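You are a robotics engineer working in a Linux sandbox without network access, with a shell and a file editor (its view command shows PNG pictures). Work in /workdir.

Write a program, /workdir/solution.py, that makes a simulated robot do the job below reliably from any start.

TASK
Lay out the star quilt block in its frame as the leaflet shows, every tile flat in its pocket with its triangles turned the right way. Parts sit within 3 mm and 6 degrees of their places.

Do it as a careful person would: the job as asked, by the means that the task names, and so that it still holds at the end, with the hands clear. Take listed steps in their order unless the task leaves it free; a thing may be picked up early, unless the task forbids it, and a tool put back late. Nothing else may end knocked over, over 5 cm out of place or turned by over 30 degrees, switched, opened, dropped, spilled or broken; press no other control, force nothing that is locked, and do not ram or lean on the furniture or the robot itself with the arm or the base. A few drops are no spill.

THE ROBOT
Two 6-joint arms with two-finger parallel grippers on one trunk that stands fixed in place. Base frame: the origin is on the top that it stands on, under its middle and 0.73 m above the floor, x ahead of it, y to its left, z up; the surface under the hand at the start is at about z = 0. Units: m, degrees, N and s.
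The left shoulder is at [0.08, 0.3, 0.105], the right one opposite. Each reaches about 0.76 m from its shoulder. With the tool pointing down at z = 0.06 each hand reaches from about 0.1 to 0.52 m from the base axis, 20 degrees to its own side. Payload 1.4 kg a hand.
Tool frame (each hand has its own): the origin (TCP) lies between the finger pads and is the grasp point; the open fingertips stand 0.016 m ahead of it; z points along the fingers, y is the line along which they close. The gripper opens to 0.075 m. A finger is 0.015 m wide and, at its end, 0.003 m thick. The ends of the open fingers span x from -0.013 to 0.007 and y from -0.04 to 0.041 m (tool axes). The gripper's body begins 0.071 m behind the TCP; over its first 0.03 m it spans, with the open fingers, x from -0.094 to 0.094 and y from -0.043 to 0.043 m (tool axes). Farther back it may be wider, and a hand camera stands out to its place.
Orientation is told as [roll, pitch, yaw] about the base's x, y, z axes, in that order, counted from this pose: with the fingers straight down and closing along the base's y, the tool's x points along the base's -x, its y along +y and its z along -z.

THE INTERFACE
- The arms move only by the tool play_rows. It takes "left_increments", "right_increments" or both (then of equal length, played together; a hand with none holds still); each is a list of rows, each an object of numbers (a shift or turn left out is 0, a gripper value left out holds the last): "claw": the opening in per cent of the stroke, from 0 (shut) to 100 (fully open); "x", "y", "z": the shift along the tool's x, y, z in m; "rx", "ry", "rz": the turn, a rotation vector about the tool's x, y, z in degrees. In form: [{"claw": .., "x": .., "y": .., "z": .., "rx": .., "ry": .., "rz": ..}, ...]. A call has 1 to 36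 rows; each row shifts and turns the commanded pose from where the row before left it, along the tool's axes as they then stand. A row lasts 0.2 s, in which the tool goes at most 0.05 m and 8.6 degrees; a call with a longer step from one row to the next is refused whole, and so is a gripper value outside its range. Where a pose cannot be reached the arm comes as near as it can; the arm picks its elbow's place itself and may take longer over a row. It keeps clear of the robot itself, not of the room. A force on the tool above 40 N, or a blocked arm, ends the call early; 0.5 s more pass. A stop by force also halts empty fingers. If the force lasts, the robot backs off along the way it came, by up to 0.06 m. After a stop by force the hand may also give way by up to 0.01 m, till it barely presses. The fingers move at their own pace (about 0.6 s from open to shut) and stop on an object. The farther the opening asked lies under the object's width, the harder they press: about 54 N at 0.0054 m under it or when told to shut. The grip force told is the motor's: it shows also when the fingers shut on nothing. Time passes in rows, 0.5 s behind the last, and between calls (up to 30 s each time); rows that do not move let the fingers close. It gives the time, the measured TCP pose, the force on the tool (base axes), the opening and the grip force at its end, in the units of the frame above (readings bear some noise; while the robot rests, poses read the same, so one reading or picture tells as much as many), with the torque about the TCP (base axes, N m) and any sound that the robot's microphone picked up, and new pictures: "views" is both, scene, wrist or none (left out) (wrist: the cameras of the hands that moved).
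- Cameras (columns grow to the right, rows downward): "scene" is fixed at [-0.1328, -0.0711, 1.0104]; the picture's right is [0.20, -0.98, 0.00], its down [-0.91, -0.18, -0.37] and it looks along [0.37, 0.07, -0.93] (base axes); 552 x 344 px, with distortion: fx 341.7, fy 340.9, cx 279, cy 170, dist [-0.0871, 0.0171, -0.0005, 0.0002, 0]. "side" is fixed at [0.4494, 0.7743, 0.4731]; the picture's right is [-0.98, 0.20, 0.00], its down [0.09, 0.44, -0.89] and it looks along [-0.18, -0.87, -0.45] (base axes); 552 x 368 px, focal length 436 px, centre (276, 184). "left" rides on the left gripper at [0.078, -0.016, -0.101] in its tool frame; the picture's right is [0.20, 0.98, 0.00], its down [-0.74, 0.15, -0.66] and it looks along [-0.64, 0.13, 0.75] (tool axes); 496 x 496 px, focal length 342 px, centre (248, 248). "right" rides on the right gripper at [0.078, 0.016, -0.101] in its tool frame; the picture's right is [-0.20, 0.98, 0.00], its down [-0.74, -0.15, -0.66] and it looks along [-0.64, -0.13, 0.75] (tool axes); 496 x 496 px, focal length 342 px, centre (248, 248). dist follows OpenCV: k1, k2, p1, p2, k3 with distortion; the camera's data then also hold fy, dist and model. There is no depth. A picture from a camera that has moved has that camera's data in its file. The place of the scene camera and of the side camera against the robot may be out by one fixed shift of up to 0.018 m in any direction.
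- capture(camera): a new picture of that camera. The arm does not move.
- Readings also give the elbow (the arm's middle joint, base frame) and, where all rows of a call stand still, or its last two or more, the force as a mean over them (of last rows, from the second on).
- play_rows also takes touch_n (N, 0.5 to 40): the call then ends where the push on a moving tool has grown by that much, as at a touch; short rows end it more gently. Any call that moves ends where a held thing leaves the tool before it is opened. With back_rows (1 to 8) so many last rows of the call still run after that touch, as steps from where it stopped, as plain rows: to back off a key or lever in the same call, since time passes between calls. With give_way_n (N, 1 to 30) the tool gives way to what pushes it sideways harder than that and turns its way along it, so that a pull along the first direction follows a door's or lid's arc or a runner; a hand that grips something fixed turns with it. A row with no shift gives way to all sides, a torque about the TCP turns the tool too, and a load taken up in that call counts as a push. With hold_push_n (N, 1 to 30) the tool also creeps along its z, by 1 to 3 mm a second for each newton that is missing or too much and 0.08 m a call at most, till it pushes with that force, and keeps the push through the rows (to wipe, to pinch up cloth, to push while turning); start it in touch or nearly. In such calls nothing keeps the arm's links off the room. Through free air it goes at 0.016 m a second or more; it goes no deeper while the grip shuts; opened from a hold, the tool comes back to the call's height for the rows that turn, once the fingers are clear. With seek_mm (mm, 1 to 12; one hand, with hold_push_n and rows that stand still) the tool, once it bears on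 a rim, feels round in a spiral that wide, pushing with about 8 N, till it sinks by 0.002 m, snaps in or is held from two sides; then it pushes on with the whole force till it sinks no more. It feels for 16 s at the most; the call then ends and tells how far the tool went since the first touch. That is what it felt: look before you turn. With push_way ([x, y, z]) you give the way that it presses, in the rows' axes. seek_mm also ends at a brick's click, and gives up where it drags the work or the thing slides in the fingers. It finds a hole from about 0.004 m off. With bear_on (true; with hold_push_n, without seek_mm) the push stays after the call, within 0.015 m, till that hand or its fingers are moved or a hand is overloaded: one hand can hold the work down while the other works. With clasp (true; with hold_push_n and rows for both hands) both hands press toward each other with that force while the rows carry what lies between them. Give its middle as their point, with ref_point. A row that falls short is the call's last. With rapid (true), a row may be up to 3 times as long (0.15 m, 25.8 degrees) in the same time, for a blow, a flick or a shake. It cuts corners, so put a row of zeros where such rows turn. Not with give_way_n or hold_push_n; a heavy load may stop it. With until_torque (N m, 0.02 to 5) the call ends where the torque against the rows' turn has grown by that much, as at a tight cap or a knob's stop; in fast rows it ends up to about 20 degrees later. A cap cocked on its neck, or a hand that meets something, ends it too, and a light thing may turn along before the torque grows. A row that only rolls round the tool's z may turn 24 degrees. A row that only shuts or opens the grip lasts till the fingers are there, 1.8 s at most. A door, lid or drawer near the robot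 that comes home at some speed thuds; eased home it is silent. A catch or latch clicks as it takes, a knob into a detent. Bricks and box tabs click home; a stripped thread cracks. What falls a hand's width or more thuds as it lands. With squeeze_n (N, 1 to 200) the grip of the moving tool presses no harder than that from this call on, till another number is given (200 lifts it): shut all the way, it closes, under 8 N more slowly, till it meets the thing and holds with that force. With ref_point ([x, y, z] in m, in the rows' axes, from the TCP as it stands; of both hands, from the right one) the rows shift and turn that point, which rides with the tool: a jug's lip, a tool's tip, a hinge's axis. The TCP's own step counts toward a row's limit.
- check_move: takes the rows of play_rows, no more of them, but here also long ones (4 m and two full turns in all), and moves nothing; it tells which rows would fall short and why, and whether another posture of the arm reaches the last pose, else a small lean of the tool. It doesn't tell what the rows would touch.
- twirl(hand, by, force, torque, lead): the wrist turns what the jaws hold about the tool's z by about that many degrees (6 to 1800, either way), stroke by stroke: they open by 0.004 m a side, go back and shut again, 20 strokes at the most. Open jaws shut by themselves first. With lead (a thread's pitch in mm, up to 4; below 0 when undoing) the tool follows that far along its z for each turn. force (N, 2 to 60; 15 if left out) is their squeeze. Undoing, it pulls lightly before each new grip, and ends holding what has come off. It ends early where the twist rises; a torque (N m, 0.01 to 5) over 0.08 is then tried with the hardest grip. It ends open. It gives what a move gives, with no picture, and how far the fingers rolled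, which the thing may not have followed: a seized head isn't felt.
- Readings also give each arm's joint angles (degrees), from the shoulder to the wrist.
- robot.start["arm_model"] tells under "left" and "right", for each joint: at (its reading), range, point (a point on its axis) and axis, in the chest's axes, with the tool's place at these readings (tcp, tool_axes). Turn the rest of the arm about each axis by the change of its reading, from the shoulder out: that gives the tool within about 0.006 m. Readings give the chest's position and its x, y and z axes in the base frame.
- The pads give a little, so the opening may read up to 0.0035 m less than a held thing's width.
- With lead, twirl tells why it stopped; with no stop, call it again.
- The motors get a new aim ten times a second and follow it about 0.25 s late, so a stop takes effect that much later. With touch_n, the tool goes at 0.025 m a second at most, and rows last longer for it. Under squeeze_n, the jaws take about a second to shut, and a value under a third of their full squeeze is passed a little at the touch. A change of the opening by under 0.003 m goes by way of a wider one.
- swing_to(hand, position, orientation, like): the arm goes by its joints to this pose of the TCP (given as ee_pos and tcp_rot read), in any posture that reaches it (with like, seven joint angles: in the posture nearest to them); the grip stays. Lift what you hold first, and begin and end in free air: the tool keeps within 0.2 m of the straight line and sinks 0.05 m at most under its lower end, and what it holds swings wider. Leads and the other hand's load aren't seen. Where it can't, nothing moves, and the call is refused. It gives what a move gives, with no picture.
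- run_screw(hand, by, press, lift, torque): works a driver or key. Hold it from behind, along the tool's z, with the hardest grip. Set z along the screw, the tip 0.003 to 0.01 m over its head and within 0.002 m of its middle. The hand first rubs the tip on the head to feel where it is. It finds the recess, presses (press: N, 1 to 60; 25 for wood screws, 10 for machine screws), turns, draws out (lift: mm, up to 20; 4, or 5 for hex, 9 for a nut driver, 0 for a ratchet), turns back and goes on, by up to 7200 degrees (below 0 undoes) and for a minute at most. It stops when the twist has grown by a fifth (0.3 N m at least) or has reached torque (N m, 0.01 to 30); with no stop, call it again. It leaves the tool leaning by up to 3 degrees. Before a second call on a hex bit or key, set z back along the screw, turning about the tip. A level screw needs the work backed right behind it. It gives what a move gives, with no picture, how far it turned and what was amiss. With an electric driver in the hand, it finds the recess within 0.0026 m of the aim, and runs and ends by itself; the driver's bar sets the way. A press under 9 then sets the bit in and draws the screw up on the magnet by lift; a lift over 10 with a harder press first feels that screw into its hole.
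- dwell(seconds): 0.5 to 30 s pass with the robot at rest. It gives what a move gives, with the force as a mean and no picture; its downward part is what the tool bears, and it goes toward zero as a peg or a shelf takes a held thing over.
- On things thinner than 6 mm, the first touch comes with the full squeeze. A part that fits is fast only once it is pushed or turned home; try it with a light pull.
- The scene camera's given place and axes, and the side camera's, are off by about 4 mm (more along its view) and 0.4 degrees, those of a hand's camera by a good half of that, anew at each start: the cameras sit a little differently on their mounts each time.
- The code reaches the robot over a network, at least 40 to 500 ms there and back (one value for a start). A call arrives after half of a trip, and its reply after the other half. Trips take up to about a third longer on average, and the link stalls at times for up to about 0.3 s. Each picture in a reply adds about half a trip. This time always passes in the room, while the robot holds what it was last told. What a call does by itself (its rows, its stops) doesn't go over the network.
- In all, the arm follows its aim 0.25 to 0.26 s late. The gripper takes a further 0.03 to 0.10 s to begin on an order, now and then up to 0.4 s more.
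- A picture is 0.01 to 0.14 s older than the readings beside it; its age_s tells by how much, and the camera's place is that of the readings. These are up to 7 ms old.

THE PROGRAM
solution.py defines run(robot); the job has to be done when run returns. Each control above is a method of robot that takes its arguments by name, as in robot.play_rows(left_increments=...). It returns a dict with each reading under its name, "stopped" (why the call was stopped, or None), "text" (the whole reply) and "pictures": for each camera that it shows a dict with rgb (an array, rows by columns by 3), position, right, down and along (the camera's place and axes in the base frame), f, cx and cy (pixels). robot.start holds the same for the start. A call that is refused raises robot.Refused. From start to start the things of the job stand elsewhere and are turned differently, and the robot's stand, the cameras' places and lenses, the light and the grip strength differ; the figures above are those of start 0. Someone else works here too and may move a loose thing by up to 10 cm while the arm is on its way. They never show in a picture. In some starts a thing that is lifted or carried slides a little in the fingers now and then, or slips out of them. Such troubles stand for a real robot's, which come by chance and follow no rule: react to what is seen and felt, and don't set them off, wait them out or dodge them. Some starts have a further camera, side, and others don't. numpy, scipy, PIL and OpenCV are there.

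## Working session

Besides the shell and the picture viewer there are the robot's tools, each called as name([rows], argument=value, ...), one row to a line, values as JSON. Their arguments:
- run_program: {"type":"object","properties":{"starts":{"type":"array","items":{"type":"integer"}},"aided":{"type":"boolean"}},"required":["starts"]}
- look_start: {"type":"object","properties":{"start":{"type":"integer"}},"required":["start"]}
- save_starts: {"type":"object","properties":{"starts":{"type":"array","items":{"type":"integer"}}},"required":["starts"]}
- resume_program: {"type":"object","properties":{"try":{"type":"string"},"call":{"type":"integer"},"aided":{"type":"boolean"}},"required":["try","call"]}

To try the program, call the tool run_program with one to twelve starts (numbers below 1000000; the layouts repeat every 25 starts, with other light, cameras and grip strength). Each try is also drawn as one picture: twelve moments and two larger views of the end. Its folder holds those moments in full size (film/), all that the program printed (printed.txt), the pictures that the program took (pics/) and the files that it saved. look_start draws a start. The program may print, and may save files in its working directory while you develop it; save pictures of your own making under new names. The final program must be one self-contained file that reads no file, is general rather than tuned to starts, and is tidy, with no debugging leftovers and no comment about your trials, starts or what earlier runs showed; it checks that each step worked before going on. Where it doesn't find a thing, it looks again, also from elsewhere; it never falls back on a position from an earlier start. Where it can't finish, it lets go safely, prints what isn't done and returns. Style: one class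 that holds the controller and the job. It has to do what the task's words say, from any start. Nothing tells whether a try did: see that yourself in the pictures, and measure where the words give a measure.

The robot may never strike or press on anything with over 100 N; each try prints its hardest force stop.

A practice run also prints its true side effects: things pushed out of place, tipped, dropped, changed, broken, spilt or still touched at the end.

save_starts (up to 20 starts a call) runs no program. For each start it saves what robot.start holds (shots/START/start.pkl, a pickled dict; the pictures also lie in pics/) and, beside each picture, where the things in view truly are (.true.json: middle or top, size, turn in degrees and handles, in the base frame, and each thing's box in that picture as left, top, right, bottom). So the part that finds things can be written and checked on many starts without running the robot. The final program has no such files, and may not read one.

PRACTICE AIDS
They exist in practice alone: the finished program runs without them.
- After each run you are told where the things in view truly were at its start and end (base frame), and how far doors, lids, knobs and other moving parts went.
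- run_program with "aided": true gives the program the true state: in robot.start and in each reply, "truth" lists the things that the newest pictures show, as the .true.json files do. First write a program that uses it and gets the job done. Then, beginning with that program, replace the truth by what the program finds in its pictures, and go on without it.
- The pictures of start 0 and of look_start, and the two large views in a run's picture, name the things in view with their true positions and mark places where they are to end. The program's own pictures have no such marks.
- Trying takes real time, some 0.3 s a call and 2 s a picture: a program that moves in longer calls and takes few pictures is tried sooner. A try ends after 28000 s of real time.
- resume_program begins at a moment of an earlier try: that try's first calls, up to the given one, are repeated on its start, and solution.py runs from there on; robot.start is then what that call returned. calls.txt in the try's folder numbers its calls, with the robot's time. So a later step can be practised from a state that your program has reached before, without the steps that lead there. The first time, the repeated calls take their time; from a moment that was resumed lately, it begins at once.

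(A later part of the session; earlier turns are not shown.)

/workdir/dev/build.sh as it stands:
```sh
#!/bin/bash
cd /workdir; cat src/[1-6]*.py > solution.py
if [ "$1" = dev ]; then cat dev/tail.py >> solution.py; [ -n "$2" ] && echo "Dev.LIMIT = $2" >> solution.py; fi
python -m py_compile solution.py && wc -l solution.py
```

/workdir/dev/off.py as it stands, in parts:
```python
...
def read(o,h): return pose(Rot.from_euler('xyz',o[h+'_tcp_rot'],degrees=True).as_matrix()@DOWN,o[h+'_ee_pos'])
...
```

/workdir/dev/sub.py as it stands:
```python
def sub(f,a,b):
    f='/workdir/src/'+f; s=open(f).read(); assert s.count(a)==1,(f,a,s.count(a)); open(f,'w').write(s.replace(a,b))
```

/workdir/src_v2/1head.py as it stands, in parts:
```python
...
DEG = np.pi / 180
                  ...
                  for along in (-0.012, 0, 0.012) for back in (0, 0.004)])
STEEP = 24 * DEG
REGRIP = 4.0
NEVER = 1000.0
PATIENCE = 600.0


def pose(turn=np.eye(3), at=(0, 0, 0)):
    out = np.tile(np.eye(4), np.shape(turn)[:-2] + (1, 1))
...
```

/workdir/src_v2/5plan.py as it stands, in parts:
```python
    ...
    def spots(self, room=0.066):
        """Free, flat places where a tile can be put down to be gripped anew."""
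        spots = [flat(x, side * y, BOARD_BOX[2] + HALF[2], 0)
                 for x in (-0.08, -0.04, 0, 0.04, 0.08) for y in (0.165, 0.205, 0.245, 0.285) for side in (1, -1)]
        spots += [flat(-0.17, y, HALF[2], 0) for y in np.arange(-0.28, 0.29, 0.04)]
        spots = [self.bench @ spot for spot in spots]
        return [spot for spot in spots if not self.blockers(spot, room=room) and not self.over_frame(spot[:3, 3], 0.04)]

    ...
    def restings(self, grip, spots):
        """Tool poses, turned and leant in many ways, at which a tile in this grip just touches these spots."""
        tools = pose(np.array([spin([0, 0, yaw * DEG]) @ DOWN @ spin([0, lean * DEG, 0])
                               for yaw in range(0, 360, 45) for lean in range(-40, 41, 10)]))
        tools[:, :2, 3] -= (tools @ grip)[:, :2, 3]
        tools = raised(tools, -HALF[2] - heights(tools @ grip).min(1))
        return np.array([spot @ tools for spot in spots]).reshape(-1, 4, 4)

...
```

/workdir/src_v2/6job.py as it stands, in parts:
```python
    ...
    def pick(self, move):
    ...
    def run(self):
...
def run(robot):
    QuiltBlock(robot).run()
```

```bash
cd /workdir && cat src/6job.py; cat dev/tail.py
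```

```text
    # ------------------------------------------------------------------ the job

    def scene(self):
        return self.robot.capture(camera="scene")["pictures"]["scene"]

    def look_at(self, arm, points, rolls):
        """Look at some points with a hand's camera; None if the arm finds no pose for it."""
        for tool in self.vantages(arm, points, rolls):
            if self.travel(arm, tool, opening=STROKE):
                return self.look(arm)
        return None

    def look_closer(self, arm, tile):
        """Give a tile whose place is only roughly known a look of its own."""
        if tile.rough and self.knows(tile):
            self.look_at(arm, carry(tile.pose, SQUARE * [0.05, 0.05, 0.01]), (-90, -45, 0, 45, 90))

    def stretch(self, arm):
        """Hold the arm out ahead, which uncovers what it hides when parked."""
        self.swing(arm, self.from_polar(arm, [0.34, -SIDE[arm.hand] * 10 * DEG, 0.12, 0, 0, 0]))

    def take_bearings(self):
        """Find the frame, learn both arms' errors against it, and find the tiles."""
        pictures = [self.robot.start["pictures"]["scene"]]
        found = [self.find_frame(self.view_of(pictures[0]))]
        self.bench = found[0].pose if found[0].score > 0.3 else None
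        for shift_arm in (self.park, self.stretch, self.park):
            for arm in self.arms:
                shift_arm(arm)
            pictures.append(self.scene())
            found.append(self.find_frame(self.view_of(pictures[-1])))
            best = max(found, key=lambda frame: frame.score)
            if best.score > 0.35:
                break
        self.bench = best.pose
        self.belief[-3:] = *best.pose[:2, 3], yaw_of(best.pose)
        for arm in sorted(self.arms, key=lambda arm: np.hypot(*(best.pose[:3, 3] - arm.points[0])[:2])):
            for rolls in ((-20, 0, 20), (60, 90), (-60, -90), (-40, 40), (0,)):
                if arm.looks < 3:
                    self.look_at(arm, carry(self.frame(), np.array([p.seat[:3, 3] for p in self.pockets])), rolls)
            pictures.insert(0, self.scene())
        self.bench = self.frame()
        self.scene_fix = pose(at=self.bench[:3, 3] - best.pose[:3, 3])
        for picture in pictures[::-1]:
            self.survey(picture)
        return any(arm.looks for arm in self.arms)

    def look_round(self, place):
        """Look at a spot of the table with the nearer hand, or else with the other."""
        points = place + SQUARE * [0.06, 0.06, 0]
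        for arm in sorted(self.arms, key=lambda arm: np.hypot(*(place - arm.points[0])[:2])):
            if self.look_at(arm, points, (-90, -45, 0, 45, 90)):
                break

    def searches(self):
        """Ever wider ways of looking for a tile that is not known; pauses after each."""
        self.wary = True
        for shift_arm in (self.park, self.stretch):
            for arm in self.arms:
                shift_arm(arm)
            self.survey(self.scene())
            yield True
        self.duds = []
        places = [(x, y, 0.025) for x in (-0.14, -0.05, 0.04, 0.12) for y in np.arange(-0.42, 0.43, 0.12)]
        for place in sorted(places, key=lambda place: np.hypot(*place[:2])):
            self.look_round(carry(self.bench, np.array(place)))
            self.survey(self.scene())
            yield True

    def note_mishap(self, T):
        """From now on reckon with tiles in odd places, and have a look under this pose."""
        self.wary = True
        self.mishaps.append(np.r_[T[:2, 3], SEAT])

    def has_tile(self, arm):
        """Whether the fingers still stand as far apart as a tile is wide."""
        if arm.held and arm.opening < 0.037:
            arm.held = None
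            self.note_mishap(self.tool(arm))
        return arm.held is not None

    def aims(self, move, T):
        """The tool's poses just short of a tile at this pose and round it."""
        goal = (flat(*T[:3, 3], yaw_of(T)) if move.level else T) @ move.hold
        way = np.array([0, 0, 1]) if move.level else -goal[:3, 2] if move.place is None else T[:3, 2]
        depth = ((carry(T, CORNERS) - carry(goal, np.array([0, 0, FINGERTIP]))) @ way).max()
        return nudged(goal, np.r_[(depth + 0.01) * way, 0, 0, 0]), goal

    def approach(self, move):
        """Bring the open fingers round a tile, by sight. Gives that pose, or None if the plan no longer holds."""
        arm, tile, planned = move.arm, move.tile, move.tile.pose
        over, goal = self.aims(move, planned)
        if not self.travel(arm, self.aloft(over if move.place is None else goal), then=[goal], opening=STROKE):
            move.trouble[move.choice] += NEVER
            self.look_closer(arm, tile)
            return None
        crowding = self.crowding(goal[None], tile)[0]
        for stage in range(5):
            if not any(tile is seen for seen in self.look(arm).measured):
                move.trouble[move.choice[:2]] += 3
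                self.look_closer(arm, tile)
                if not self.knows(tile) or (tile.rough and move.trouble.min(2).sum() > 8):
                    self.forget(tile)
                    self.duds.append((tile.colour, planned))
                return None
            alike = tile.pose
            if tile.colour == "green" or move.place is None:
                alike = alike @ flat(0, 0, 0, np.round(yaw_of(inverse(alike) @ planned) / np.pi * 2) * np.pi / 2)
            if tile.colour == "green":
                tile.pose = alike
            change, (over, goal) = gap(planned, alike), self.aims(move, alike)
            if (tile.pocket or np.hypot(*change[:2]) > 0.015 or np.abs(change[3:]).max() > 10 * DEG
                    or self.crowding(goal[None], tile)[0] > crowding + 2):
                move.trouble[move.choice] += 0.1
                return None
            if stage and self.misfit(arm, over, 0.002, 0.004, 2 * DEG)[1] < 1:
                self.settle(arm, goal, level=0.0018, height=0.0015, turn=2 * DEG, tries=5)
                if self.misfit(arm, goal, 0.0035, 0.003, 4 * DEG)[1] < 1:
                    return goal
                break
            widths = np.array([0.06, 0.056, 0.052, 0.049]) + 0.008 * move.skew
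            opening = next((w for w in widths if self.finger_room(goal[None], w, tile)[0] > 0.0015), widths[-1])
            if not self.settle(arm, over, level=0.0014, height=0.003, tries=5, opening=None if stage else opening):
                break
        move.trouble[move.choice[:2]] += 0.5
        move.trouble[move.choice] += 4
        return None

    def pick(self, move):
        arm, tile = move.arm, move.tile
        goal = self.approach(move)
        if goal is not None:
            self.set_grip(arm, 0.03)
            if 0.037 < arm.opening < 0.056:
                arm.held = Record(colour=tile.colour, grip=inverse(goal) @ tile.pose, sure=False)
                self.forget(tile)
                self.shift(arm, [0, 0, 0.012, 0, 0, 0], pace=0.006)
            else:
                move.trouble[move.choice] += 4
                tile.rough = self.wary = True
                self.set_grip(arm, 0.052)
        self.rise(arm)
        return self.has_tile(arm)

    def let_go(self, arm):
        """Ease the fingers open, so that they don't spring against the neighbours, draw them out upwards,
        and see where the tile lies."""
        tile = self.new_tile(arm.held.colour, self.tool(arm) @ arm.held.grip)
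        tile.rough, arm.held = False, None
        for opening in arm.opening + np.linspace(-0.005, 0.005, 4):
            self.set_grip(arm, opening)
        self.shift(arm, [0, 0, 0.022 + max(0, self.press(arm)), 0, 0, 0], pace=0.006)
        self.rise(arm, opening=STROKE)
        self.doubt[-3:, -3:] += np.diag([0.0005, 0.0005, 0.2 * DEG]) ** 2
        self.look(arm)
        return tile

    def insert(self, move):
        """Carry the held tile to its pocket, line it up by sight and set it in."""
        arm = move.arm

        def goal(height):
            return raised(self.frame() @ move.place, height) @ inverse(arm.held.grip)

        def watch():
            view = self.look(arm) if self.has_tile(arm) else None
            return view is not None and view.located and arm.held.sure and square()

        def square():
            closing = np.abs(arm.held.grip[1, :2]).max() > np.cos(6 * DEG)
            upright = tilt_of(pose(DOWN) @ arm.held.grip) < 35 * DEG
            return closing and upright and not self.blockers(self.frame() @ move.place)

        def hover(above, **tolerances):
            return self.settle(arm, goal(above), **tolerances) and self.has_tile(arm)

        if not self.travel(arm, self.aloft(goal(0)), then=[goal(0)]) or not watch():
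            return False
        if self.crowding(goal(0)[None])[0] > 8 or not hover(0.027, level=0.002, height=0.005, tries=3):
            return False
        for allowance in (0.0025, 0.003, 0.0035, 0.0035):
            for _ in range(5):
                if not hover(0.011, level=0.0008, height=0.0025, turn=0.8 * DEG, tries=5) or not watch():
                    return False
                if self.misfit(arm, goal(0.011), 0.0011, 0.003, 1.2 * DEG)[1] < 1:
                    break
            self.lower(arm, goal(0))
            if not watch():
                return False
            proud = heights(self.tool(arm) @ arm.held.grip)[4:].max() + HALF[2] - SEAT
            if proud < allowance:
                return self.let_go(arm).pocket is not None
            self.shift(arm, [0, 0, 0.006 + max(0, self.press(arm)), 0, 0, 0])
            if proud > 0.014 or not self.has_tile(arm) or self.crowding(goal(0)[None])[0] > 8:
                break
        return False

    def lower(self, arm, goal):
        """Sink to a pose at which the held tile rests on something, and press lightly."""
        for attempt in range(3):
            step = gap(self.tool(arm), goal)
            spare = 0.011 - self.press(arm) if attempt else np.inf
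            if step[2] > -0.0006 or spare < 0.001:
                break
            if not self.shift(arm, [*0.5 * step[:2], max(step[2] - 0.001, -spare), 0, 0, 0], pace=0.003):
                break

    def set_aside(self, move):
        """Put the held tile down on a free spot, as flat as can be; on the planned spot if that can be done."""
        arm = move.arm
        self.rise(arm)
        if not self.has_tile(arm):
            return
        tools = self.restings(arm.held.grip, self.spots())
        costs = tilt_of(tools @ arm.held.grip) / (10 * DEG) + tilt_of(tools @ pose(DOWN)) / (40 * DEG)
        if move.pocket is None and move.place is not None:
            tools, costs = np.vstack([tools, [move.place @ move.hold]]), np.r_[costs, -10]
        costs += self.reach_costs(arm, tools) + self.crowding(tools) + 3 * apart(tools, self.tool(arm))
        for _ in range(12):
            tool, place = tools[costs.argmin()], tools[costs.argmin()] @ arm.held.grip
            if costs.min() < NEVER / 2 and self.travel(arm, self.aloft(tool), then=[tool]) and self.has_tile(arm):
                self.look(arm)
                if not self.blockers(place, room=0.058):
                    spot = min(self.spots(0), key=lambda spot: apart(spot, place))
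                    goal = raised(tool, max(spot[2, 3] - HALF[2] - heights(tool @ arm.held.grip).min(), -0.004))
                    if self.settle(arm, raised(goal, 0.008), level=0.003, height=0.003, turn=2 * DEG):
                        self.lower(arm, goal)
                        if self.has_tile(arm):
                            self.let_go(arm)
            if not self.has_tile(arm):
                return
            costs += NEVER * (apart(tools, tool) < 0.03) * (np.abs(gap(tools, tool)[:, 5]) < 100 * DEG)
        self.put_down(arm)

    def put_down(self, arm):
        """Lower the held tile where it is, till it rests on something, and let it go."""
        for _ in range(30):
            resting = self.bears_down(arm) or heights(self.tool(arm) @ arm.held.grip).min() < 0.001
            if resting or not self.shift(arm, [0, 0, -0.006, 0, 0, 0]):
                break
        if self.has_tile(arm):
            self.let_go(arm)

    def carry_out(self, move):
        """Make one move. After a slip or a failed insertion, look at the place where it happened."""
        arm = move.arm
        if self.pick(move) and move.pocket:
            if self.insert(move):
                self.wary &= bool(self.strays()) or any(self.lacking(colour) > 0 for colour in COLOURS)
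            elif self.has_tile(arm) or not self.mishaps:
                move.pocket.trouble[move.choice[0]] += 0.3
                move.pocket.trouble[move.choice[0], (move.choice[1] + move.turn) % 4] += 1
                self.note_mishap(self.frame() @ move.place)
        if self.has_tile(arm):
            self.set_aside(move)
        while self.mishaps:
            self.look_round(self.mishaps.pop())

    def inspect(self):
        """Look over the block once more. False if a pocket is not filled as it should be."""
        unchecked = [tile for tile in self.tiles if tile.pocket]
        for _ in range(6):
            if unchecked:
                points = np.array([tile.pose[:3, 3] for tile in unchecked[:4]])
                arm = min(self.arms, key=lambda arm: np.hypot(*(points.mean(0) - arm.points[0])[:2]))
                view = self.look_at(arm, points, (-90, -45, 0, 45, 90))
                unchecked = [tile for tile in unchecked[1:] + unchecked[:1]
                             if not (view and any(tile is seen for seen in view.measured))]
        return not any(self.open_pockets(colour) for colour in COLOURS)

    def lay_out(self):
        """Fill the pockets colour by colour, in the leaflet's order. A colour is left once nothing more helps."""
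        colours, best = list(COLOURS), -1
        while any(self.open_pockets(colour) for colour in colours):
            placed = len(self.tiles) - len(self.loose())
            if placed > best:
                best, deadline, searches = placed, self.clock + PATIENCE, self.searches()
            colour = next(colour for colour in colours if self.open_pockets(colour))
            move = self.choose(colour) if self.clock < deadline else None
            if move:
                self.carry_out(move)
            elif not (self.clock < deadline and next(searches, False)):
                colours.remove(colour)
                best = -1

    def run(self):
        try:
            for _ in range(2 if self.take_bearings() else 0):
                self.lay_out()
                if self.inspect():
                    break
        except self.robot.Refused as refusal:
            print("The robot refused a call:", refusal)
        for arm in self.arms:
            if self.has_tile(arm):
                self.put_down(arm)
            self.park(arm)
        missing = [pocket for colour in COLOURS for pocket in self.open_pockets(colour)]
        for pocket in missing:
            print(f"Not done: the {pocket.colour} tile in row {pocket.row + 1}, column {pocket.column + 1}.")
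        if not missing:
            print("The star block is laid out.")


def run(robot):
    QuiltBlock(robot).run()


# ---- dev tail
import pickle, time, traceback
LOG = []
NOTES = []
def say(*a):
    NOTES.append('%d ' % len(LOG) + ' '.join(str(x) for x in a))
def mm(v): return np.round(np.asarray(v) * 1000, 1)
def twist(v): return np.round(np.asarray(v) * np.r_[[1000] * 3, [1 / DEG] * 3], 1)
def brief(T): return '(%.1f %.1f %.1f y%.1f t%.1f)' % (*(T[:3, 3] * 1000), yaw_of(T) / DEG, tilt_of(T) / DEG)

class Logged:
    def __init__(s, robot):
        s.r = robot; s.start = robot.start; s.Refused = robot.Refused; LOG.append(('start', {}, robot.start))
    def __getattr__(s, name):
        def call(**k):
            o = getattr(s.r, name)(**k)
            c = dict(o); c['pictures'] = {n: dict(p, rgb=cv2.imencode('.png', p['rgb'])[1]) for n, p in o.get('pictures', {}).items()}
            LOG.append((name, k, c))
            if o.get('stopped'): say('STOPPED', o['stopped'])
            if name == 'play_rows' and 'out of reach' in o['text']: say('SHORT', [l for l in o['text'].split('\n') if 'out of reach' in l])
            return o
        return call

class Dev(QuiltBlock):
    LIMIT = 10 ** 9
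    DROPS = 0
    MOST = 3
    def play(s, arm, path, pace=0.03, opening=None):
        if s.DROPS and arm.held and arm.opening > 0.037 and opening is None and getattr(s, 'dropped', 0) < s.MOST and not s.wary:
            rows = s.rows(arm.aim, path, pace, 7.5 * DEG)
            dice = np.random.default_rng(int(abs(arm.read[0, 3]) * 1e4) + len(LOG))
            hit = np.nonzero(dice.random(len(rows)) < s.DROPS * (1 if pace == 0.03 else 0.3) * (2 if s.over_frame(path[-1][:3, 3], 0.02) else 1) * np.linspace(0.3, 1.7, len(rows)))[0]
            if len(hit) and hit[0] < 33:
                k = int(hit[0]); rows = [dict(r) for r in rows[:k + 2]]; rows[k]['claw'] = 72; rows[k].setdefault('x', 0)
                s.dropped = getattr(s, 'dropped', 0) + 1
                s.note(s.robot.play_rows(**{arm.hand + '_increments': rows})); say('  INJECTED DROP', k, brief(s.tool(arm)))
                s.shift_up = s.robot.play_rows(**{arm.hand + '_increments': [{'z': -0.012}, {'z': -0.012}, {'x': 0}, {'claw': 40}]}); s.note(s.shift_up)
                arm.aim, arm.parked = arm.read, False
                return False
        return super().play(arm, path, pace, opening)
    def choose(s, colour):
        t = time.process_time(); m = super().choose(colour)
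        if m: say('PLAN', colour, m.arm.hand, brief(m.tile.pose), 'rough' * m.tile.rough, 'wary' * s.wary, 'grasp', m.choice[1], STYLES[m.choice[2]][:3] if m.place is not None else ('STRAY', np.round(HOLDS[m.choice[2]] / [DEG, 1e-3, 1e-3])), '->', (m.pocket.row, m.pocket.column) if m.pocket else '' if m.place is None else brief(m.place), 'cpu %.1f' % (time.process_time() - t))
        else: say('PLAN', colour, None, len(s.loose(colour)))
        return m
    def carry_out(s, m):
        s.count = getattr(s, 'count', 0) + 1
        if s.count > s.LIMIT or len(LOG) > 1500: raise s.robot.Refused('limit')
        super().carry_out(m)
    def match_frame(s, view, cov, pivot):
        f = super().match_frame(view, cov, pivot); s.ff = f; return f
    def look(s, arm):
        t = time.process_time(); v = super().look(arm); f = s.ff
        say('  look', arm.hand, 'loc' if v.located else 'NOLOC', 'sup %.0f/%.2f strain %.0f' % (f.support, f.share, f.strain), twist(f.step), 'meas', len(v.measured), 'tiles', len(s.tiles),
            ('held %s %s' % (arm.held.sure, brief(inverse(s.frame()) @ s.tool(arm) @ arm.held.grip))) if arm.held else '', 'cpu %.1f' % (time.process_time() - t))
        return v
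    def settle(s, arm, goal, **k):
        n = len(LOG); r = super().settle(arm, goal, **k); say('    settle', r, len(LOG) - n, twist(gap(s.tool(arm), goal))); return r
    def lower(s, arm, goal):
        n = len(LOG); super().lower(arm, goal); say('    lower', len(LOG) - n, twist(gap(s.tool(arm), goal)), 'press', mm(gap(arm.aim, arm.read)[:3]), LOG[-1][2].get(arm.hand + '_ft_force'))
    def pick(s, m):
        r = super().pick(m); say(' pick', r, 'width', m.arm.opening); return r
    def insert(s, m):
        r = super().insert(m); say(' insert', r); return r
    def let_go(s, arm):
        t = super().let_go(arm); say(' let go', brief(inverse(s.frame()) @ t.pose), 'seated' if t.pocket else 'loose', 'known' if s.knows(t) else 'UNKNOWN'); return t
    def take_bearings(s):
        r = super().take_bearings(); say('FRAME', brief(s.bench), 'fix', mm(s.scene_fix[:3, 3]), [len(s.loose(c)) for c in COLOURS]); return r

def run(robot):
    try:
        Dev(Logged(robot)).run()
    except Exception:
        say(traceback.format_exc()); print(traceback.format_exc()[-700:])
    finally:
        pickle.dump(LOG, open('log.pkl', 'wb')); open('notes.txt', 'w').write('\n'.join(NOTES) + '\n')
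```

```bash
cd /workdir && sed -n 30,100p src/3see.py; awk 'length > 120 {print FILENAME": "FNR}' src/*.py; cat dev/brief.py; ls runs | tail -5; df -h . | tail -1
```

```text
        return xy * view.focus + view.centre

    def ground(self, view, uv, height):
        """Where the ray through a pixel meets the level plane at this height."""
        matrix = np.array([[view.focus[0], 0, view.centre[0]], [0, view.focus[1], view.centre[1]], [0, 0, 1]])
        xy = cv2.undistortPoints(np.array([[uv]], float), matrix, view.dist)[0, 0]
        ray = view.eye[:3, :3] @ np.r_[xy, 1]
        return view.eye[:3, 3] + ray * (height - view.eye[2, 3]) / min(ray[2], -0.05)

    def from_above(self, view, image, centre, size, step, height):
        """The image as seen from straight above; rows run along x, columns along y."""
        x, y = (c + np.arange(-round(s / step), round(s / step) + 1) * step for c, s in zip(centre, size))
        points = np.stack(np.broadcast_arrays(x[:, None], y[None, :], height), -1)
        return sample(image, self.project(view, points)), x, y

    def mask_gripper(self, view, tool, opening):
        hidden = np.zeros(view.free.shape, np.uint8)
        for side in (1, -1):
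            outline = (np.vstack([FINGER, FINGER_ROOT]) + [0, opening / 2, 0]) * [1, side, 1]
            cv2.fillPoly(hidden, [self.project(view, carry(tool, outline)).round().astype(np.int32)], 1)
        view.free = view.free * (1 - cv2.dilate(hidden, np.ones((7, 7), np.uint8)))

    def blot(self, view, image, T, margin):
        """Clear from an image the outline of a tile, grown by a margin."""
        corners = carry(T, CORNERS + margin * np.sign(CORNERS))
        if ((corners - view.eye[:3, 3]) @ view.eye[:3, 2]).min() > 0.02:
            cv2.fillConvexPoly(image, cv2.convexHull(self.project(view, corners).round().astype(np.int32)), 0)

    def shaded(self, view, points, boxes):
        """Which points lie behind one of these boxes (pose, half size), as the camera sees them."""
        hit = np.zeros(len(points), bool)
        for box, half in boxes:
            back = inverse(box)
            eye = carry(back, view.eye[:3, 3])
            way = carry(back, points) - eye
            way[np.abs(way) < 1e-9] = 1e-9
            low, high = (-half - 0.001 - eye) / way, (half + 0.001 - eye) / way
            enter, leave = np.minimum(low, high).max(1), np.maximum(low, high).min(1)
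            hit |= (enter < leave) & (enter < 0.985) & (leave > 0)
        return hit

    # ------------------------------------------------------------------ edge fitting

    def marks(self, points, along, outward, tint, weight=1.0, group=-1, lenience=0.0):
        """Rows of edge marks: place, direction, side, the colour step towards that side, weight, a group
        whose colour step is taken from the picture (-1: as given), and how much any other near edge counts."""
        parts = [np.broadcast_to(part, (len(points), 3)) for part in (points, along, outward, tint)]
        return np.column_stack(parts + [np.broadcast_to(part, len(points)) for part in (weight, group, lenience)])

    def seek_edges(self, view, T, marks, reach):
        """For each mark: the pixel of the nearest matching edge, its normal and its weight."""
        points = carry(T, marks[:, :3])
        uv = self.project(view, points)
        along = self.project(view, points + 1e-4 * marks[:, 3:6] @ T[:3, :3].T) - uv
        outward = self.project(view, points + 1e-4 * marks[:, 6:9] @ T[:3, :3].T) - uv
        along /= np.linalg.norm(along, axis=1, keepdims=True) + 1e-12
        normal = along[:, ::-1] * [-1, 1]
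        normal *= np.where((normal * outward).sum(1) < 0, -1, 1)[:, None]
        steps = np.arange(-reach - 1, reach + 1.1, 0.5)
        line = uv[:, None] + steps[:, None] * normal[:, None]
        profile = sum(sample(view.rgb, line + shift * along[:, None]) for shift in (-1.5, 0, 1.5)) / 3
        clear = sample(view.free, line) > 0.99
        tint = marks[:, 9:12].copy()
        rise = profile[:, steps >= 1.5][:, :4].mean(1) - profile[:, steps <= -1.5][:, -4:].mean(1)
        for group in np.unique(marks[marks[:, 13] >= 0, 13]):
            members = marks[:, 13] == group
            if (members & clear.all(1)).any():
                tint[members] = np.median(rise[members & clear.all(1)], axis=0)
        tint /= np.linalg.norm(tint, axis=1, keepdims=True) + 1e-9
        change = (profile[:, 2:] - profile[:, :-2]) * (clear[:, 2:] & clear[:, :-2])[..., None]
        slope = (change * tint[:, None]).sum(2)
"""brief.py RUN: only the unusual events of each try of a run."""
import sys,glob,re
for f in sorted(glob.glob(f'/workdir/runs/{sys.argv[1]}*/notes.txt')):
    lines=open(f).read().split('\n'); print('==',f.split('/')[-2],'looks',sum(' look ' in l for l in lines),'calls',lines[-2].split()[0])
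    block=[];out=[]
    def flush():
        if not block: return
        t=' '.join(block); low=sum(' lower ' in l for l in block); looks=sum(' look ' in l for l in block)
        tags=[k for k in('pick False','insert False','STOPPED','SHORT','UNKNOWN','held False','Traceback','INJECTED') if k in t]
        if low>1: tags.append('lower x%d'%low)
        if looks>9: tags.append('looks %d'%looks)
        if 'insert' not in t and 'pick True' in t: tags.append('staged')
        if tags or 'None' in block[0] or 'FRAME' in block[0]: print(re.sub(r' cpu.*','',block[0])[:130],tags)
    for l in lines:
        if ' PLAN ' in l or ' FRAME ' in l: flush(); block=[l]
        elif block: block.append(l)
    flush()
020_start69
020_start70
020_start71
020_start72
020_start73
/dev/vda        252G  9.5G   72G  12% /
```

```bash
cd /workdir/dev && for s in 63:69 64:532 65:627 72:567; do d=../runs/020_start${s%%:*}; c=${s##*:}; echo "== $s"; awk -v c=$c '$1>=c-32 && $1<=c+3' $d/notes.txt | cut -c1-190; done
```

```text
== 63:69
39  pick True width 0.0429
41   INJECTED DROP 17 (343.9 -81.0 83.7 y31.2 t179.6)
42  insert False
46   look right loc sup 161/0.90 strain 2 [-0.8 -0.9 -0.9 -0.   0.   0.2] meas 2 tiles 16  cpu 0.3
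46 PLAN blue right (347.8 -108.9 36.7 y148.0 t0.0)  wary grasp 0 ('STRAY', array([0., 0., 0.])) ->  cpu 0.1
49   look right loc sup 203/0.92 strain 2 [ 0.2 -0.6 -0.7  0.   0.2 -0.2] meas 2 tiles 16  cpu 0.2
51     settle True 2 [ 0.1 -0.2 -1.8 -0.5  0.3 -0.3]
52   look right loc sup 155/0.94 strain 1 [-0.2 -0.1  0.1  0.  -0.  -0.1] meas 2 tiles 16  cpu 0.1
53     settle True 1 [-0.4 -0.2 -0.3 -0.1 -0.1  0. ]
56  pick True width 0.0429
59   look right loc sup 116/0.91 strain 2 [ 0.8  2.5  0.9  0.4 -0.1 -0.1] meas 0 tiles 15 held True (-167.4 -40.7 107.0 y45.0 t1.9) cpu 0.1
61     settle True 2 [ 1.1  0.6 -1.3 -0.2  0.1  0.1]
62     lower 1 [ 0.4 -0.5  0.1 -0.2  0.1 -0. ] press [-1.3  0.1  5.3] [0.0, 0.9, 3.3]
69   look right loc sup 162/0.91 strain 1 [-0.3  0.6  0.4  0.   0.1 -0.1] meas 1 tiles 16  cpu 0.1
69  let go (-167.5 -41.3 9.2 y45.4 t0.0) loose known
69 PLAN blue right (132.9 -45.3 9.2 y46.2 t0.0)  wary grasp 0 (0, 0, 0) -> (2, 2) cpu 0.1
72   look right loc sup 170/0.96 strain 4 [ 0.2  0.4  0.3  0.1  0.  -0.1] meas 1 tiles 16  cpu 0.1
== 64:532
500  pick True width 0.0429
502   INJECTED DROP 20 (292.9 5.6 82.3 y87.9 t179.6)
503  insert False
507   look left loc sup 172/0.94 strain 6 [-0.8 -0.1 -3.9  0.3  0.  -0.2] meas 2 tiles 16  cpu 1.3
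507 PLAN green right (305.3 1.7 28.6 y123.5 t31.3)  wary grasp 2 ('STRAY', array([-20.,   0.,   0.])) ->  cpu 0.0
512   look right loc sup 104/0.86 strain 10 [ 1.6  2.8  2.5  0.6 -0.3  0. ] meas 1 tiles 16  cpu 0.1
514     settle True 2 [ 0.2 -1.1 -1.3 -0.4  0.1  0. ]
515   look right loc sup 28/0.89 strain 1 [ 0.3  0.6  1.3  0.1 -0.1 -0. ] meas 2 tiles 16  cpu 0.1
516     settle True 1 [-1.2 -1.1 -0.5 -0.1 -0.1  0.1]
519  pick True width 0.0429
522   look right loc sup 70/0.86 strain 6 [ 1.7 -0.6  1.8  0.3 -0.2 -0.2] meas 1 tiles 15 held True (35.4 160.5 101.3 y179.9 t1.4) cpu 0.1
524     settle True 2 [-0.5  0.1 -1.4 -0.1  0.5 -0.5]
525     lower 1 [-0.8 -0.3  0.2 -0.2  0.6 -0.4] press [ 2.3 -0.3  3.8] [0.0, -0.6, 3.5]
532   look right loc sup 70/0.95 strain 3 [ 0.4  1.6  1.1  0.4 -0.1  0. ] meas 2 tiles 16  cpu 0.1
532  let go (35.0 159.9 19.7 y-178.3 t0.0) loose known
532 PLAN green right (294.8 51.6 20.7 y3.1 t0.0)  wary grasp 1 (-10, 0, 0) -> (0, 3) cpu 0.1
535   look right NOLOC sup 0/0.00 strain 0 [0. 0. 0. 0. 0. 0.] meas 1 tiles 16  cpu 0.1
== 65:627
595   look right NOLOC sup 0/0.00 strain 0 [-0. -0. -0. -0.  0. -0.] meas 3 tiles 17  cpu 0.3
599     settle True 4 [ 1.  -0.7  0.9  0.1 -0.2 -0.1]
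600   look right NOLOC sup 1/0.17 strain 0 [-0.2 -0.3 -0.5 -0.1  0.   0. ] meas 1 tiles 17  cpu 0.1
602     settle True 2 [0.1 0.6 0.3 0.  0.1 0. ]
605  pick True width 0.0429
608   look right loc sup 178/0.88 strain 2 [-1.1  0.1 -1.7 -0.1  0.1  0. ] meas 1 tiles 16 held True (27.3 -75.5 106.6 y0.5 t2.3) cpu 0.3
611     settle True 3 [-0.9  0.5 -0.   0.1  0.1  0.1]
616     settle True 5 [ 0.7 -1.1  0.9  0.  -0.2 -0.3]
617   look right loc sup 130/0.89 strain 3 [-1.1  0.4 -0.8  0.1  0.   0. ] meas 1 tiles 16 held True (26.5 -78.5 39.8 y-0.2 t0.8) cpu 0.2
619     lower 2 [ 0.  -0.4 -0.5  0.4  0.6  0.1] press [-1.2  1.   6. ] [-0.9, -0.4, 5.7]
620   look right loc sup 110/0.85 strain 1 [-0.2 -0.3 -0.5 -0.  -0.  -0. ] meas 1 tiles 16 held True (26.6 -78.2 29.7 y-0.2 t0.8) cpu 0.2
627   look right loc sup 244/0.88 strain 4 [-1.   0.5 -1.2 -0.1  0.  -0.1] meas 3 tiles 17  cpu 0.2
627  let go (26.5 -78.0 29.0 y-0.2 t0.0) seated known
627  insert True
627 PLAN green left (300.6 179.2 21.2 y-160.9 t0.0)  wary grasp 2 (0, 0, 0) -> (3, 0) cpu 0.1
== 72:567
539   look left loc sup 179/0.87 strain 1 [-0.5 -0.2  0.2  0.1  0.1  0. ] meas 3 tiles 16  cpu 0.2
539  let go (-78.0 26.8 29.0 y-0.1 t0.0) seated known
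539  insert True
539 PLAN gold right (356.4 67.3 19.4 y-134.6 t0.0)   grasp 2 (-10, 0, 0) -> (0, 2) cpu 0.0
544   look right NOLOC sup 6/0.62 strain 1 [ 0.7  1.2  1.3  0.3 -0.3  0. ] meas 2 tiles 16  cpu 0.2
545     settle True 1 [ 0.2 -0.2  0.6  0.3 -0.1 -0.1]
546   look right NOLOC sup 9/1.00 strain 2 [ 0.8  1.9  0.5  0.3 -0.2 -0. ] meas 2 tiles 16  cpu 0.1
548     settle True 2 [ 1.  -1.   1.1  0.  -0.   0.2]
551  pick True width 0.043
554   look right loc sup 57/0.70 strain 1 [-0.   0.1 -0.6 -0.   0.1 -0.2] meas 1 tiles 15 held True (74.6 -23.4 70.3 y-179.7 t0.2) cpu 0.1
556     settle True 2 [-0.3  0.2 -2.2 -0.1  0.3  0.2]
557     settle True 1 [-0.3  0.2 -0.3  0.1  0.   0.2]
558   look right loc sup 55/0.72 strain 2 [ 0.   0.2 -0.9 -0.  -0.  -0.1] meas 1 tiles 15 held True (79.0 -26.7 41.1 y180.0 t0.3) cpu 0.1
559     lower 1 [-0.6 -0.  -0.5 -0.2  0.3  0.1] press [-1.4  1.6  5.6] [-0.8, 0.1, 1.3]
560   look right loc sup 46/0.68 strain 4 [-0.   0.6  0.1  0.1 -0.1 -0.1] meas 1 tiles 15 held True (79.8 -26.5 29.7 y-179.9 t2.0) cpu 0.1
567   look right loc sup 52/0.64 strain 0 [-0.2  0.1 -0.3 -0.   0.  -0.1] meas 2 tiles 16  cpu 0.2
567  let go (79.6 -26.7 29.0 y-179.8 t0.0) seated known
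567  insert True
567 PLAN green left (427.5 173.6 21.6 y-17.1 t0.0)   grasp 1 (0, 0, 0) -> (3, 0) cpu 0.1
```

```bash
cd /workdir/dev && for s in 63:69 64:532 65:627 72:567; do d=../runs/020_start${s%%:*}; c=${s##*:}; echo "== $s"; awk -v c=$c '$1>=c+0 && $1<=c+42' $d/notes.txt | grep -v settle | cut -c1-175 | awk '/PLAN/{n++} n==1||(n==2&&/PLAN/)'; done
```

```text
== 63:69
69 PLAN blue right (132.9 -45.3 9.2 y46.2 t0.0)  wary grasp 0 (0, 0, 0) -> (2, 2) cpu 0.1
72   look right loc sup 170/0.96 strain 4 [ 0.2  0.4  0.3  0.1  0.  -0.1] meas 1 tiles 16  cpu 0.1
75   look right loc sup 36/0.88 strain 1 [ 0.1  0.9  0.4  0.1 -0.1  0.1] meas 1 tiles 16  cpu 0.1
80  pick True width 0.0429
83   look right loc sup 151/0.93 strain 2 [ 0.8 -0.6  0.4  0.  -0.1 -0.1] meas 0 tiles 15 held True (-29.3 -24.2 106.6 y89.8 t1.1) cpu 0.1
86   look right loc sup 129/0.92 strain 1 [ 0.1  0.7  0.2  0.   0.  -0. ] meas 0 tiles 15 held True (-26.0 -27.4 39.6 y89.9 t0.7) cpu 0.1
88   look right loc sup 133/0.95 strain 7 [-0.8  1.  -0.1  0.   0.   0.1] meas 0 tiles 15 held True (-25.8 -27.5 39.3 y89.8 t0.5) cpu 0.1
94   look right loc sup 139/0.91 strain 6 [ 0.8 -1.2 -0.1 -0.1 -0.  -0.1] meas 0 tiles 15 held True (-25.7 -24.5 41.3 y90.0 t0.6) cpu 0.1
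100   look right loc sup 138/0.92 strain 1 [-0.1 -0.3  0.4 -0.   0.1  0. ] meas 0 tiles 15 held True (-27.5 -25.9 39.3 y89.8 t0.2) cpu 0.1
102   look right loc sup 131/0.94 strain 1 [-0.3  0.1 -0.3  0.   0.1 -0. ] meas 0 tiles 15 held True (-26.7 -26.8 38.7 y89.7 t0.2) cpu 0.1
104     lower 2 [-0.7  0.6 -0.3 -0.1  0.3  0.4] press [-1.6 -0.4  5.7] [-0.1, 0.5, 1.6]
105   look right loc sup 129/0.95 strain 1 [ 0.4  0.   0.2  0.1 -0.  -0.1] meas 0 tiles 15 held True (-25.8 -27.0 29.2 y89.7 t0.1) cpu 0.1
== 64:532
532 PLAN green right (294.8 51.6 20.7 y3.1 t0.0)  wary grasp 1 (-10, 0, 0) -> (0, 3) cpu 0.1
535   look right NOLOC sup 0/0.00 strain 0 [0. 0. 0. 0. 0. 0.] meas 1 tiles 16  cpu 0.1
538   look right NOLOC sup 0/0.00 strain 0 [0. 0. 0. 0. 0. 0.] meas 1 tiles 16  cpu 0.1
542  pick True width 0.0429
545   look right loc sup 63/0.67 strain 2 [-0.  -1.  -0.5 -0.1 -0.  -0.1] meas 3 tiles 15 held True (78.1 -75.3 106.8 y-89.2 t1.0) cpu 0.2
552   look right loc sup 42/0.73 strain 1 [-0.1  0.1 -0.8 -0.1  0.1  0. ] meas 2 tiles 15 held True (78.4 -79.2 41.6 y-90.1 t0.1) cpu 0.1
554     lower 2 [ 0.4 -0.5 -0.5 -0.1  0.6 -0.1] press [-0.2 -1.2  5. ] [1.4, 0.0, 1.6]
555   look right loc sup 38/0.76 strain 0 [ 0.2 -0.1  0.1 -0.  -0.1 -0. ] meas 1 tiles 15 held True (77.9 -78.1 29.6 y-89.8 t0.5) cpu 0.1
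562   look right NOLOC sup 36/0.52 strain 0 [-0.1 -0.7 -0.1 -0.  -0.1 -0.2] meas 2 tiles 16  cpu 0.6
562  let go (78.5 -79.8 28.3 y-89.9 t0.0) loose known
562  insert False
565   look right loc sup 198/0.82 strain 4 [ 1.  -1.2  0.2 -0.2 -0.1  0.1] meas 3 tiles 16  cpu 0.2
565 PLAN green right (332.1 -29.6 19.7 y-176.7 t0.0)  wary grasp 3 (-10, 0, 0) -> (0, 0) cpu 0.1
== 65:627
627 PLAN green left (300.6 179.2 21.2 y-160.9 t0.0)  wary grasp 2 (0, 0, 0) -> (3, 0) cpu 0.1
632   look left NOLOC sup 0/0.00 strain 0 [ 0. -0.  0. -0. -0. -0.] meas 2 tiles 17  cpu 0.2
634   look left NOLOC sup 0/0.00 strain 0 [ 0. -0. -0.  0.  0. -0.] meas 2 tiles 17  cpu 0.1
638  pick True width 0.0429
641   look left loc sup 150/0.90 strain 2 [ 0.6 -0.6  0.9 -0.1  0.  -0. ] meas 0 tiles 16 held True (-78.8 80.9 102.2 y90.5 t0.8) cpu 0.1
648   look left loc sup 95/0.90 strain 6 [-1.1 -0.3  1.2 -0.2  0.1 -0.1] meas 1 tiles 16 held True (-77.9 79.1 39.0 y90.6 t0.6) cpu 0.2
650     lower 2 [-1.   0.3  0.9  0.   0.5 -0.8] press [-1.1 -0.3  3.1] [0.3, -0.2, 1.9]
651   look left loc sup 80/0.93 strain 2 [ 0.3 -0.3 -0.2 -0.1 -0.   0.1] meas 0 tiles 16 held True (-77.9 78.6 28.3 y90.9 t0.7) cpu 0.1
658   look left loc sup 198/0.88 strain 5 [0.6 0.4 0.7 0.3 0.1 0. ] meas 2 tiles 17  cpu 1.3
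658  let go (-78.9 77.6 28.4 y90.9 t4.2) loose known
658  insert False
661   look left loc sup 207/0.89 strain 3 [ 0.3 -1.5 -0.1 -0.  -0.1 -0. ] meas 2 tiles 17  cpu 0.2
661 PLAN green right (369.9 -221.5 19.9 y176.3 t0.0)  wary grasp 2 (-10, 0, 0) -> (0, 3) cpu 0.1
== 72:567
567 PLAN green left (427.5 173.6 21.6 y-17.1 t0.0)   grasp 1 (0, 0, 0) -> (3, 0) cpu 0.1
572   look left NOLOC sup 0/0.00 strain 0 [-0. -0.  0.  0.  0.  0.] meas 1 tiles 16  cpu 0.1
574   look left NOLOC sup 0/0.00 strain 0 [-0. -0.  0.  0.  0.  0.] meas 1 tiles 16  cpu 0.1
577   look left NOLOC sup 0/0.00 strain 0 [-0. -0.  0.  0.  0.  0.] meas 1 tiles 16  cpu 0.1
582  pick True width 0.043
585   look left loc sup 140/0.89 strain 2 [ 0.7  0.1  1.4 -0.1  0.   0. ] meas 1 tiles 15 held True (-79.8 82.9 66.0 y179.9 t0.5) cpu 0.1
590   look left loc sup 102/0.92 strain 1 [ 0.3  0.   0.7 -0.1 -0.1 -0. ] meas 1 tiles 15 held False (-79.3 79.2 37.6 y179.8 t0.3) cpu 0.3
590  insert False
594   look left loc sup 26/0.88 strain 1 [-1.2  0.4 -1.1  0.2  0.3 -0. ] meas 0 tiles 15 held True (-72.3 162.4 104.8 y-46.3 t1.6) cpu 0.2
597     lower 1 [-0.1 -0.7  1.4  0.2  0.2 -0.3] press [-1.1  3.3  1.3] [0.2, -1.7, 1.7]
604   look left loc sup 28/0.85 strain 4 [-2.2  0.2 -0.8  0.2  0.3 -0.1] meas 2 tiles 16  cpu 0.1
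604  let go (-69.3 160.9 19.2 y-45.9 t0.0) loose known
609   look right loc sup 140/0.89 strain 8 [0.1 0.2 2.8 0.2 0.  0.3] meas 2 tiles 16  cpu 0.1
609 PLAN green right (235.1 64.8 19.7 y-44.3 t0.0)  wary grasp 1 (-10, 0, 0) -> (0, 3) cpu 0.1
```

```bash
cd /workdir/dev && python - <<'E'
from sub import sub
sub('../src/1head.py','''STEEP = 24 * DEG
REGRIP = 4.0
NEVER = 1000.0
PATIENCE = 600.0
''','''STEEP = 24 * DEG
# The planning costs of putting a tile down on the way, and of what cannot be done.
REGRIP = 4.0
NEVER = 1000.0
# Seconds without a newly placed tile, after which a colour is given up.
PATIENCE = 600.0
''')
sub('../src/6job.py','self.restings(arm.held.grip, self.spots())','self.restings(arm.held.grip, self.spots() or self.spots(0))')
sub('../src/6job.py','''    def pick(self, move):
''','''    def pick(self, move):
        """Grip a tile and lift it. False unless the fingers hold it."""
''')
sub('../src/6job.py','''    def run(self):
        try:''','''    def run(self):
        """Do the job, leave the hands empty and clear, and tell what is not done."""
        try:''')
E
cd .. && python - <<'E'
import re
p='src/5plan.py'; s=open(p).read()
if not s.startswith('\n'): open(p,'w').write('\n'+s)
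p='src/6job.py'; s=open(p).read()
print(repr(s[:20]), repr(s[-40:]), repr(open('src/5plan.py').read()[-30:]), repr(open('src/4world.py').read()[-30:]))
E
dev/build.sh; grep -n -B2 -A1 '# ------' solution.py | cut -c1-100; tail -c 200 solution.py; python - <<'E'
import re
s=open('/workdir/solution.py').read()
for n in re.findall(r'^([A-Z_]+(?:, [A-Z_]+)*) =',s,re.M):
    for m in n.split(', '):
        if len(re.findall(r'\b'+m+r'\b',s))<2: print('unused',m)
E
```

```text
'    # --------------' 'run(robot):\n    QuiltBlock(robot).run()\n' 'n)[:4] if seen[index] > 0.1]\n\n' 'e else []\n        return view\n'
1529 solution.py
214-            self.fit_mount(arm, robot.start["pictures"][arm.hand])
215-
216:    # ------------------------------------------------------------------ arm model
217-
--
299-        return joints, np.where(np.abs(miss).max(1) < 0.002, room, -1)
300-
301:    # ------------------------------------------------------------------ motion
302-
--
431-                arm.parked = self.swing(arm, goal)
432-
433:    # ------------------------------------------------------------------ pictures
434-
--
501-        return hit
502-
503:    # ------------------------------------------------------------------ edge fitting
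504-
--
591-            arm.window = view
592-
593:    # ------------------------------------------------------------------ tiles
594-
--
721-        return fit
722-
723:    # ------------------------------------------------------------------ frame
724-
--
757-
758-
759:    # ------------------------------------------------------------------ what is where
760-
--
1044-        return view
1045-
1046:    # ------------------------------------------------------------------ planning
1047-
--
1220-        return [tools[index] for index in np.argsort(-seen)[:4] if seen[index] > 0.1]
1221-
1222:    # ------------------------------------------------------------------ the job
1223-
 the {pocket.colour} tile in row {pocket.row + 1}, column {pocket.column + 1}.")
        if not missing:
            print("The star block is laid out.")


def run(robot):
    QuiltBlock(robot).run()
```

```bash
cd /workdir && python - <<'E'
p='src/3see.py'; s=open(p).read(); open(p,'w').write(s.rstrip('\n')+'\n\n')
E
dev/build.sh; sed -n 755,760p solution.py; rm -rf src_v3; cp -r src src_v3
```

```text
1528 solution.py
                               lambda T: self.bar_marks(view, T), (2, 2, 2)).pose
        return best

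    # ------------------------------------------------------------------ what is where

    def new_pocket(self, row, column):
```

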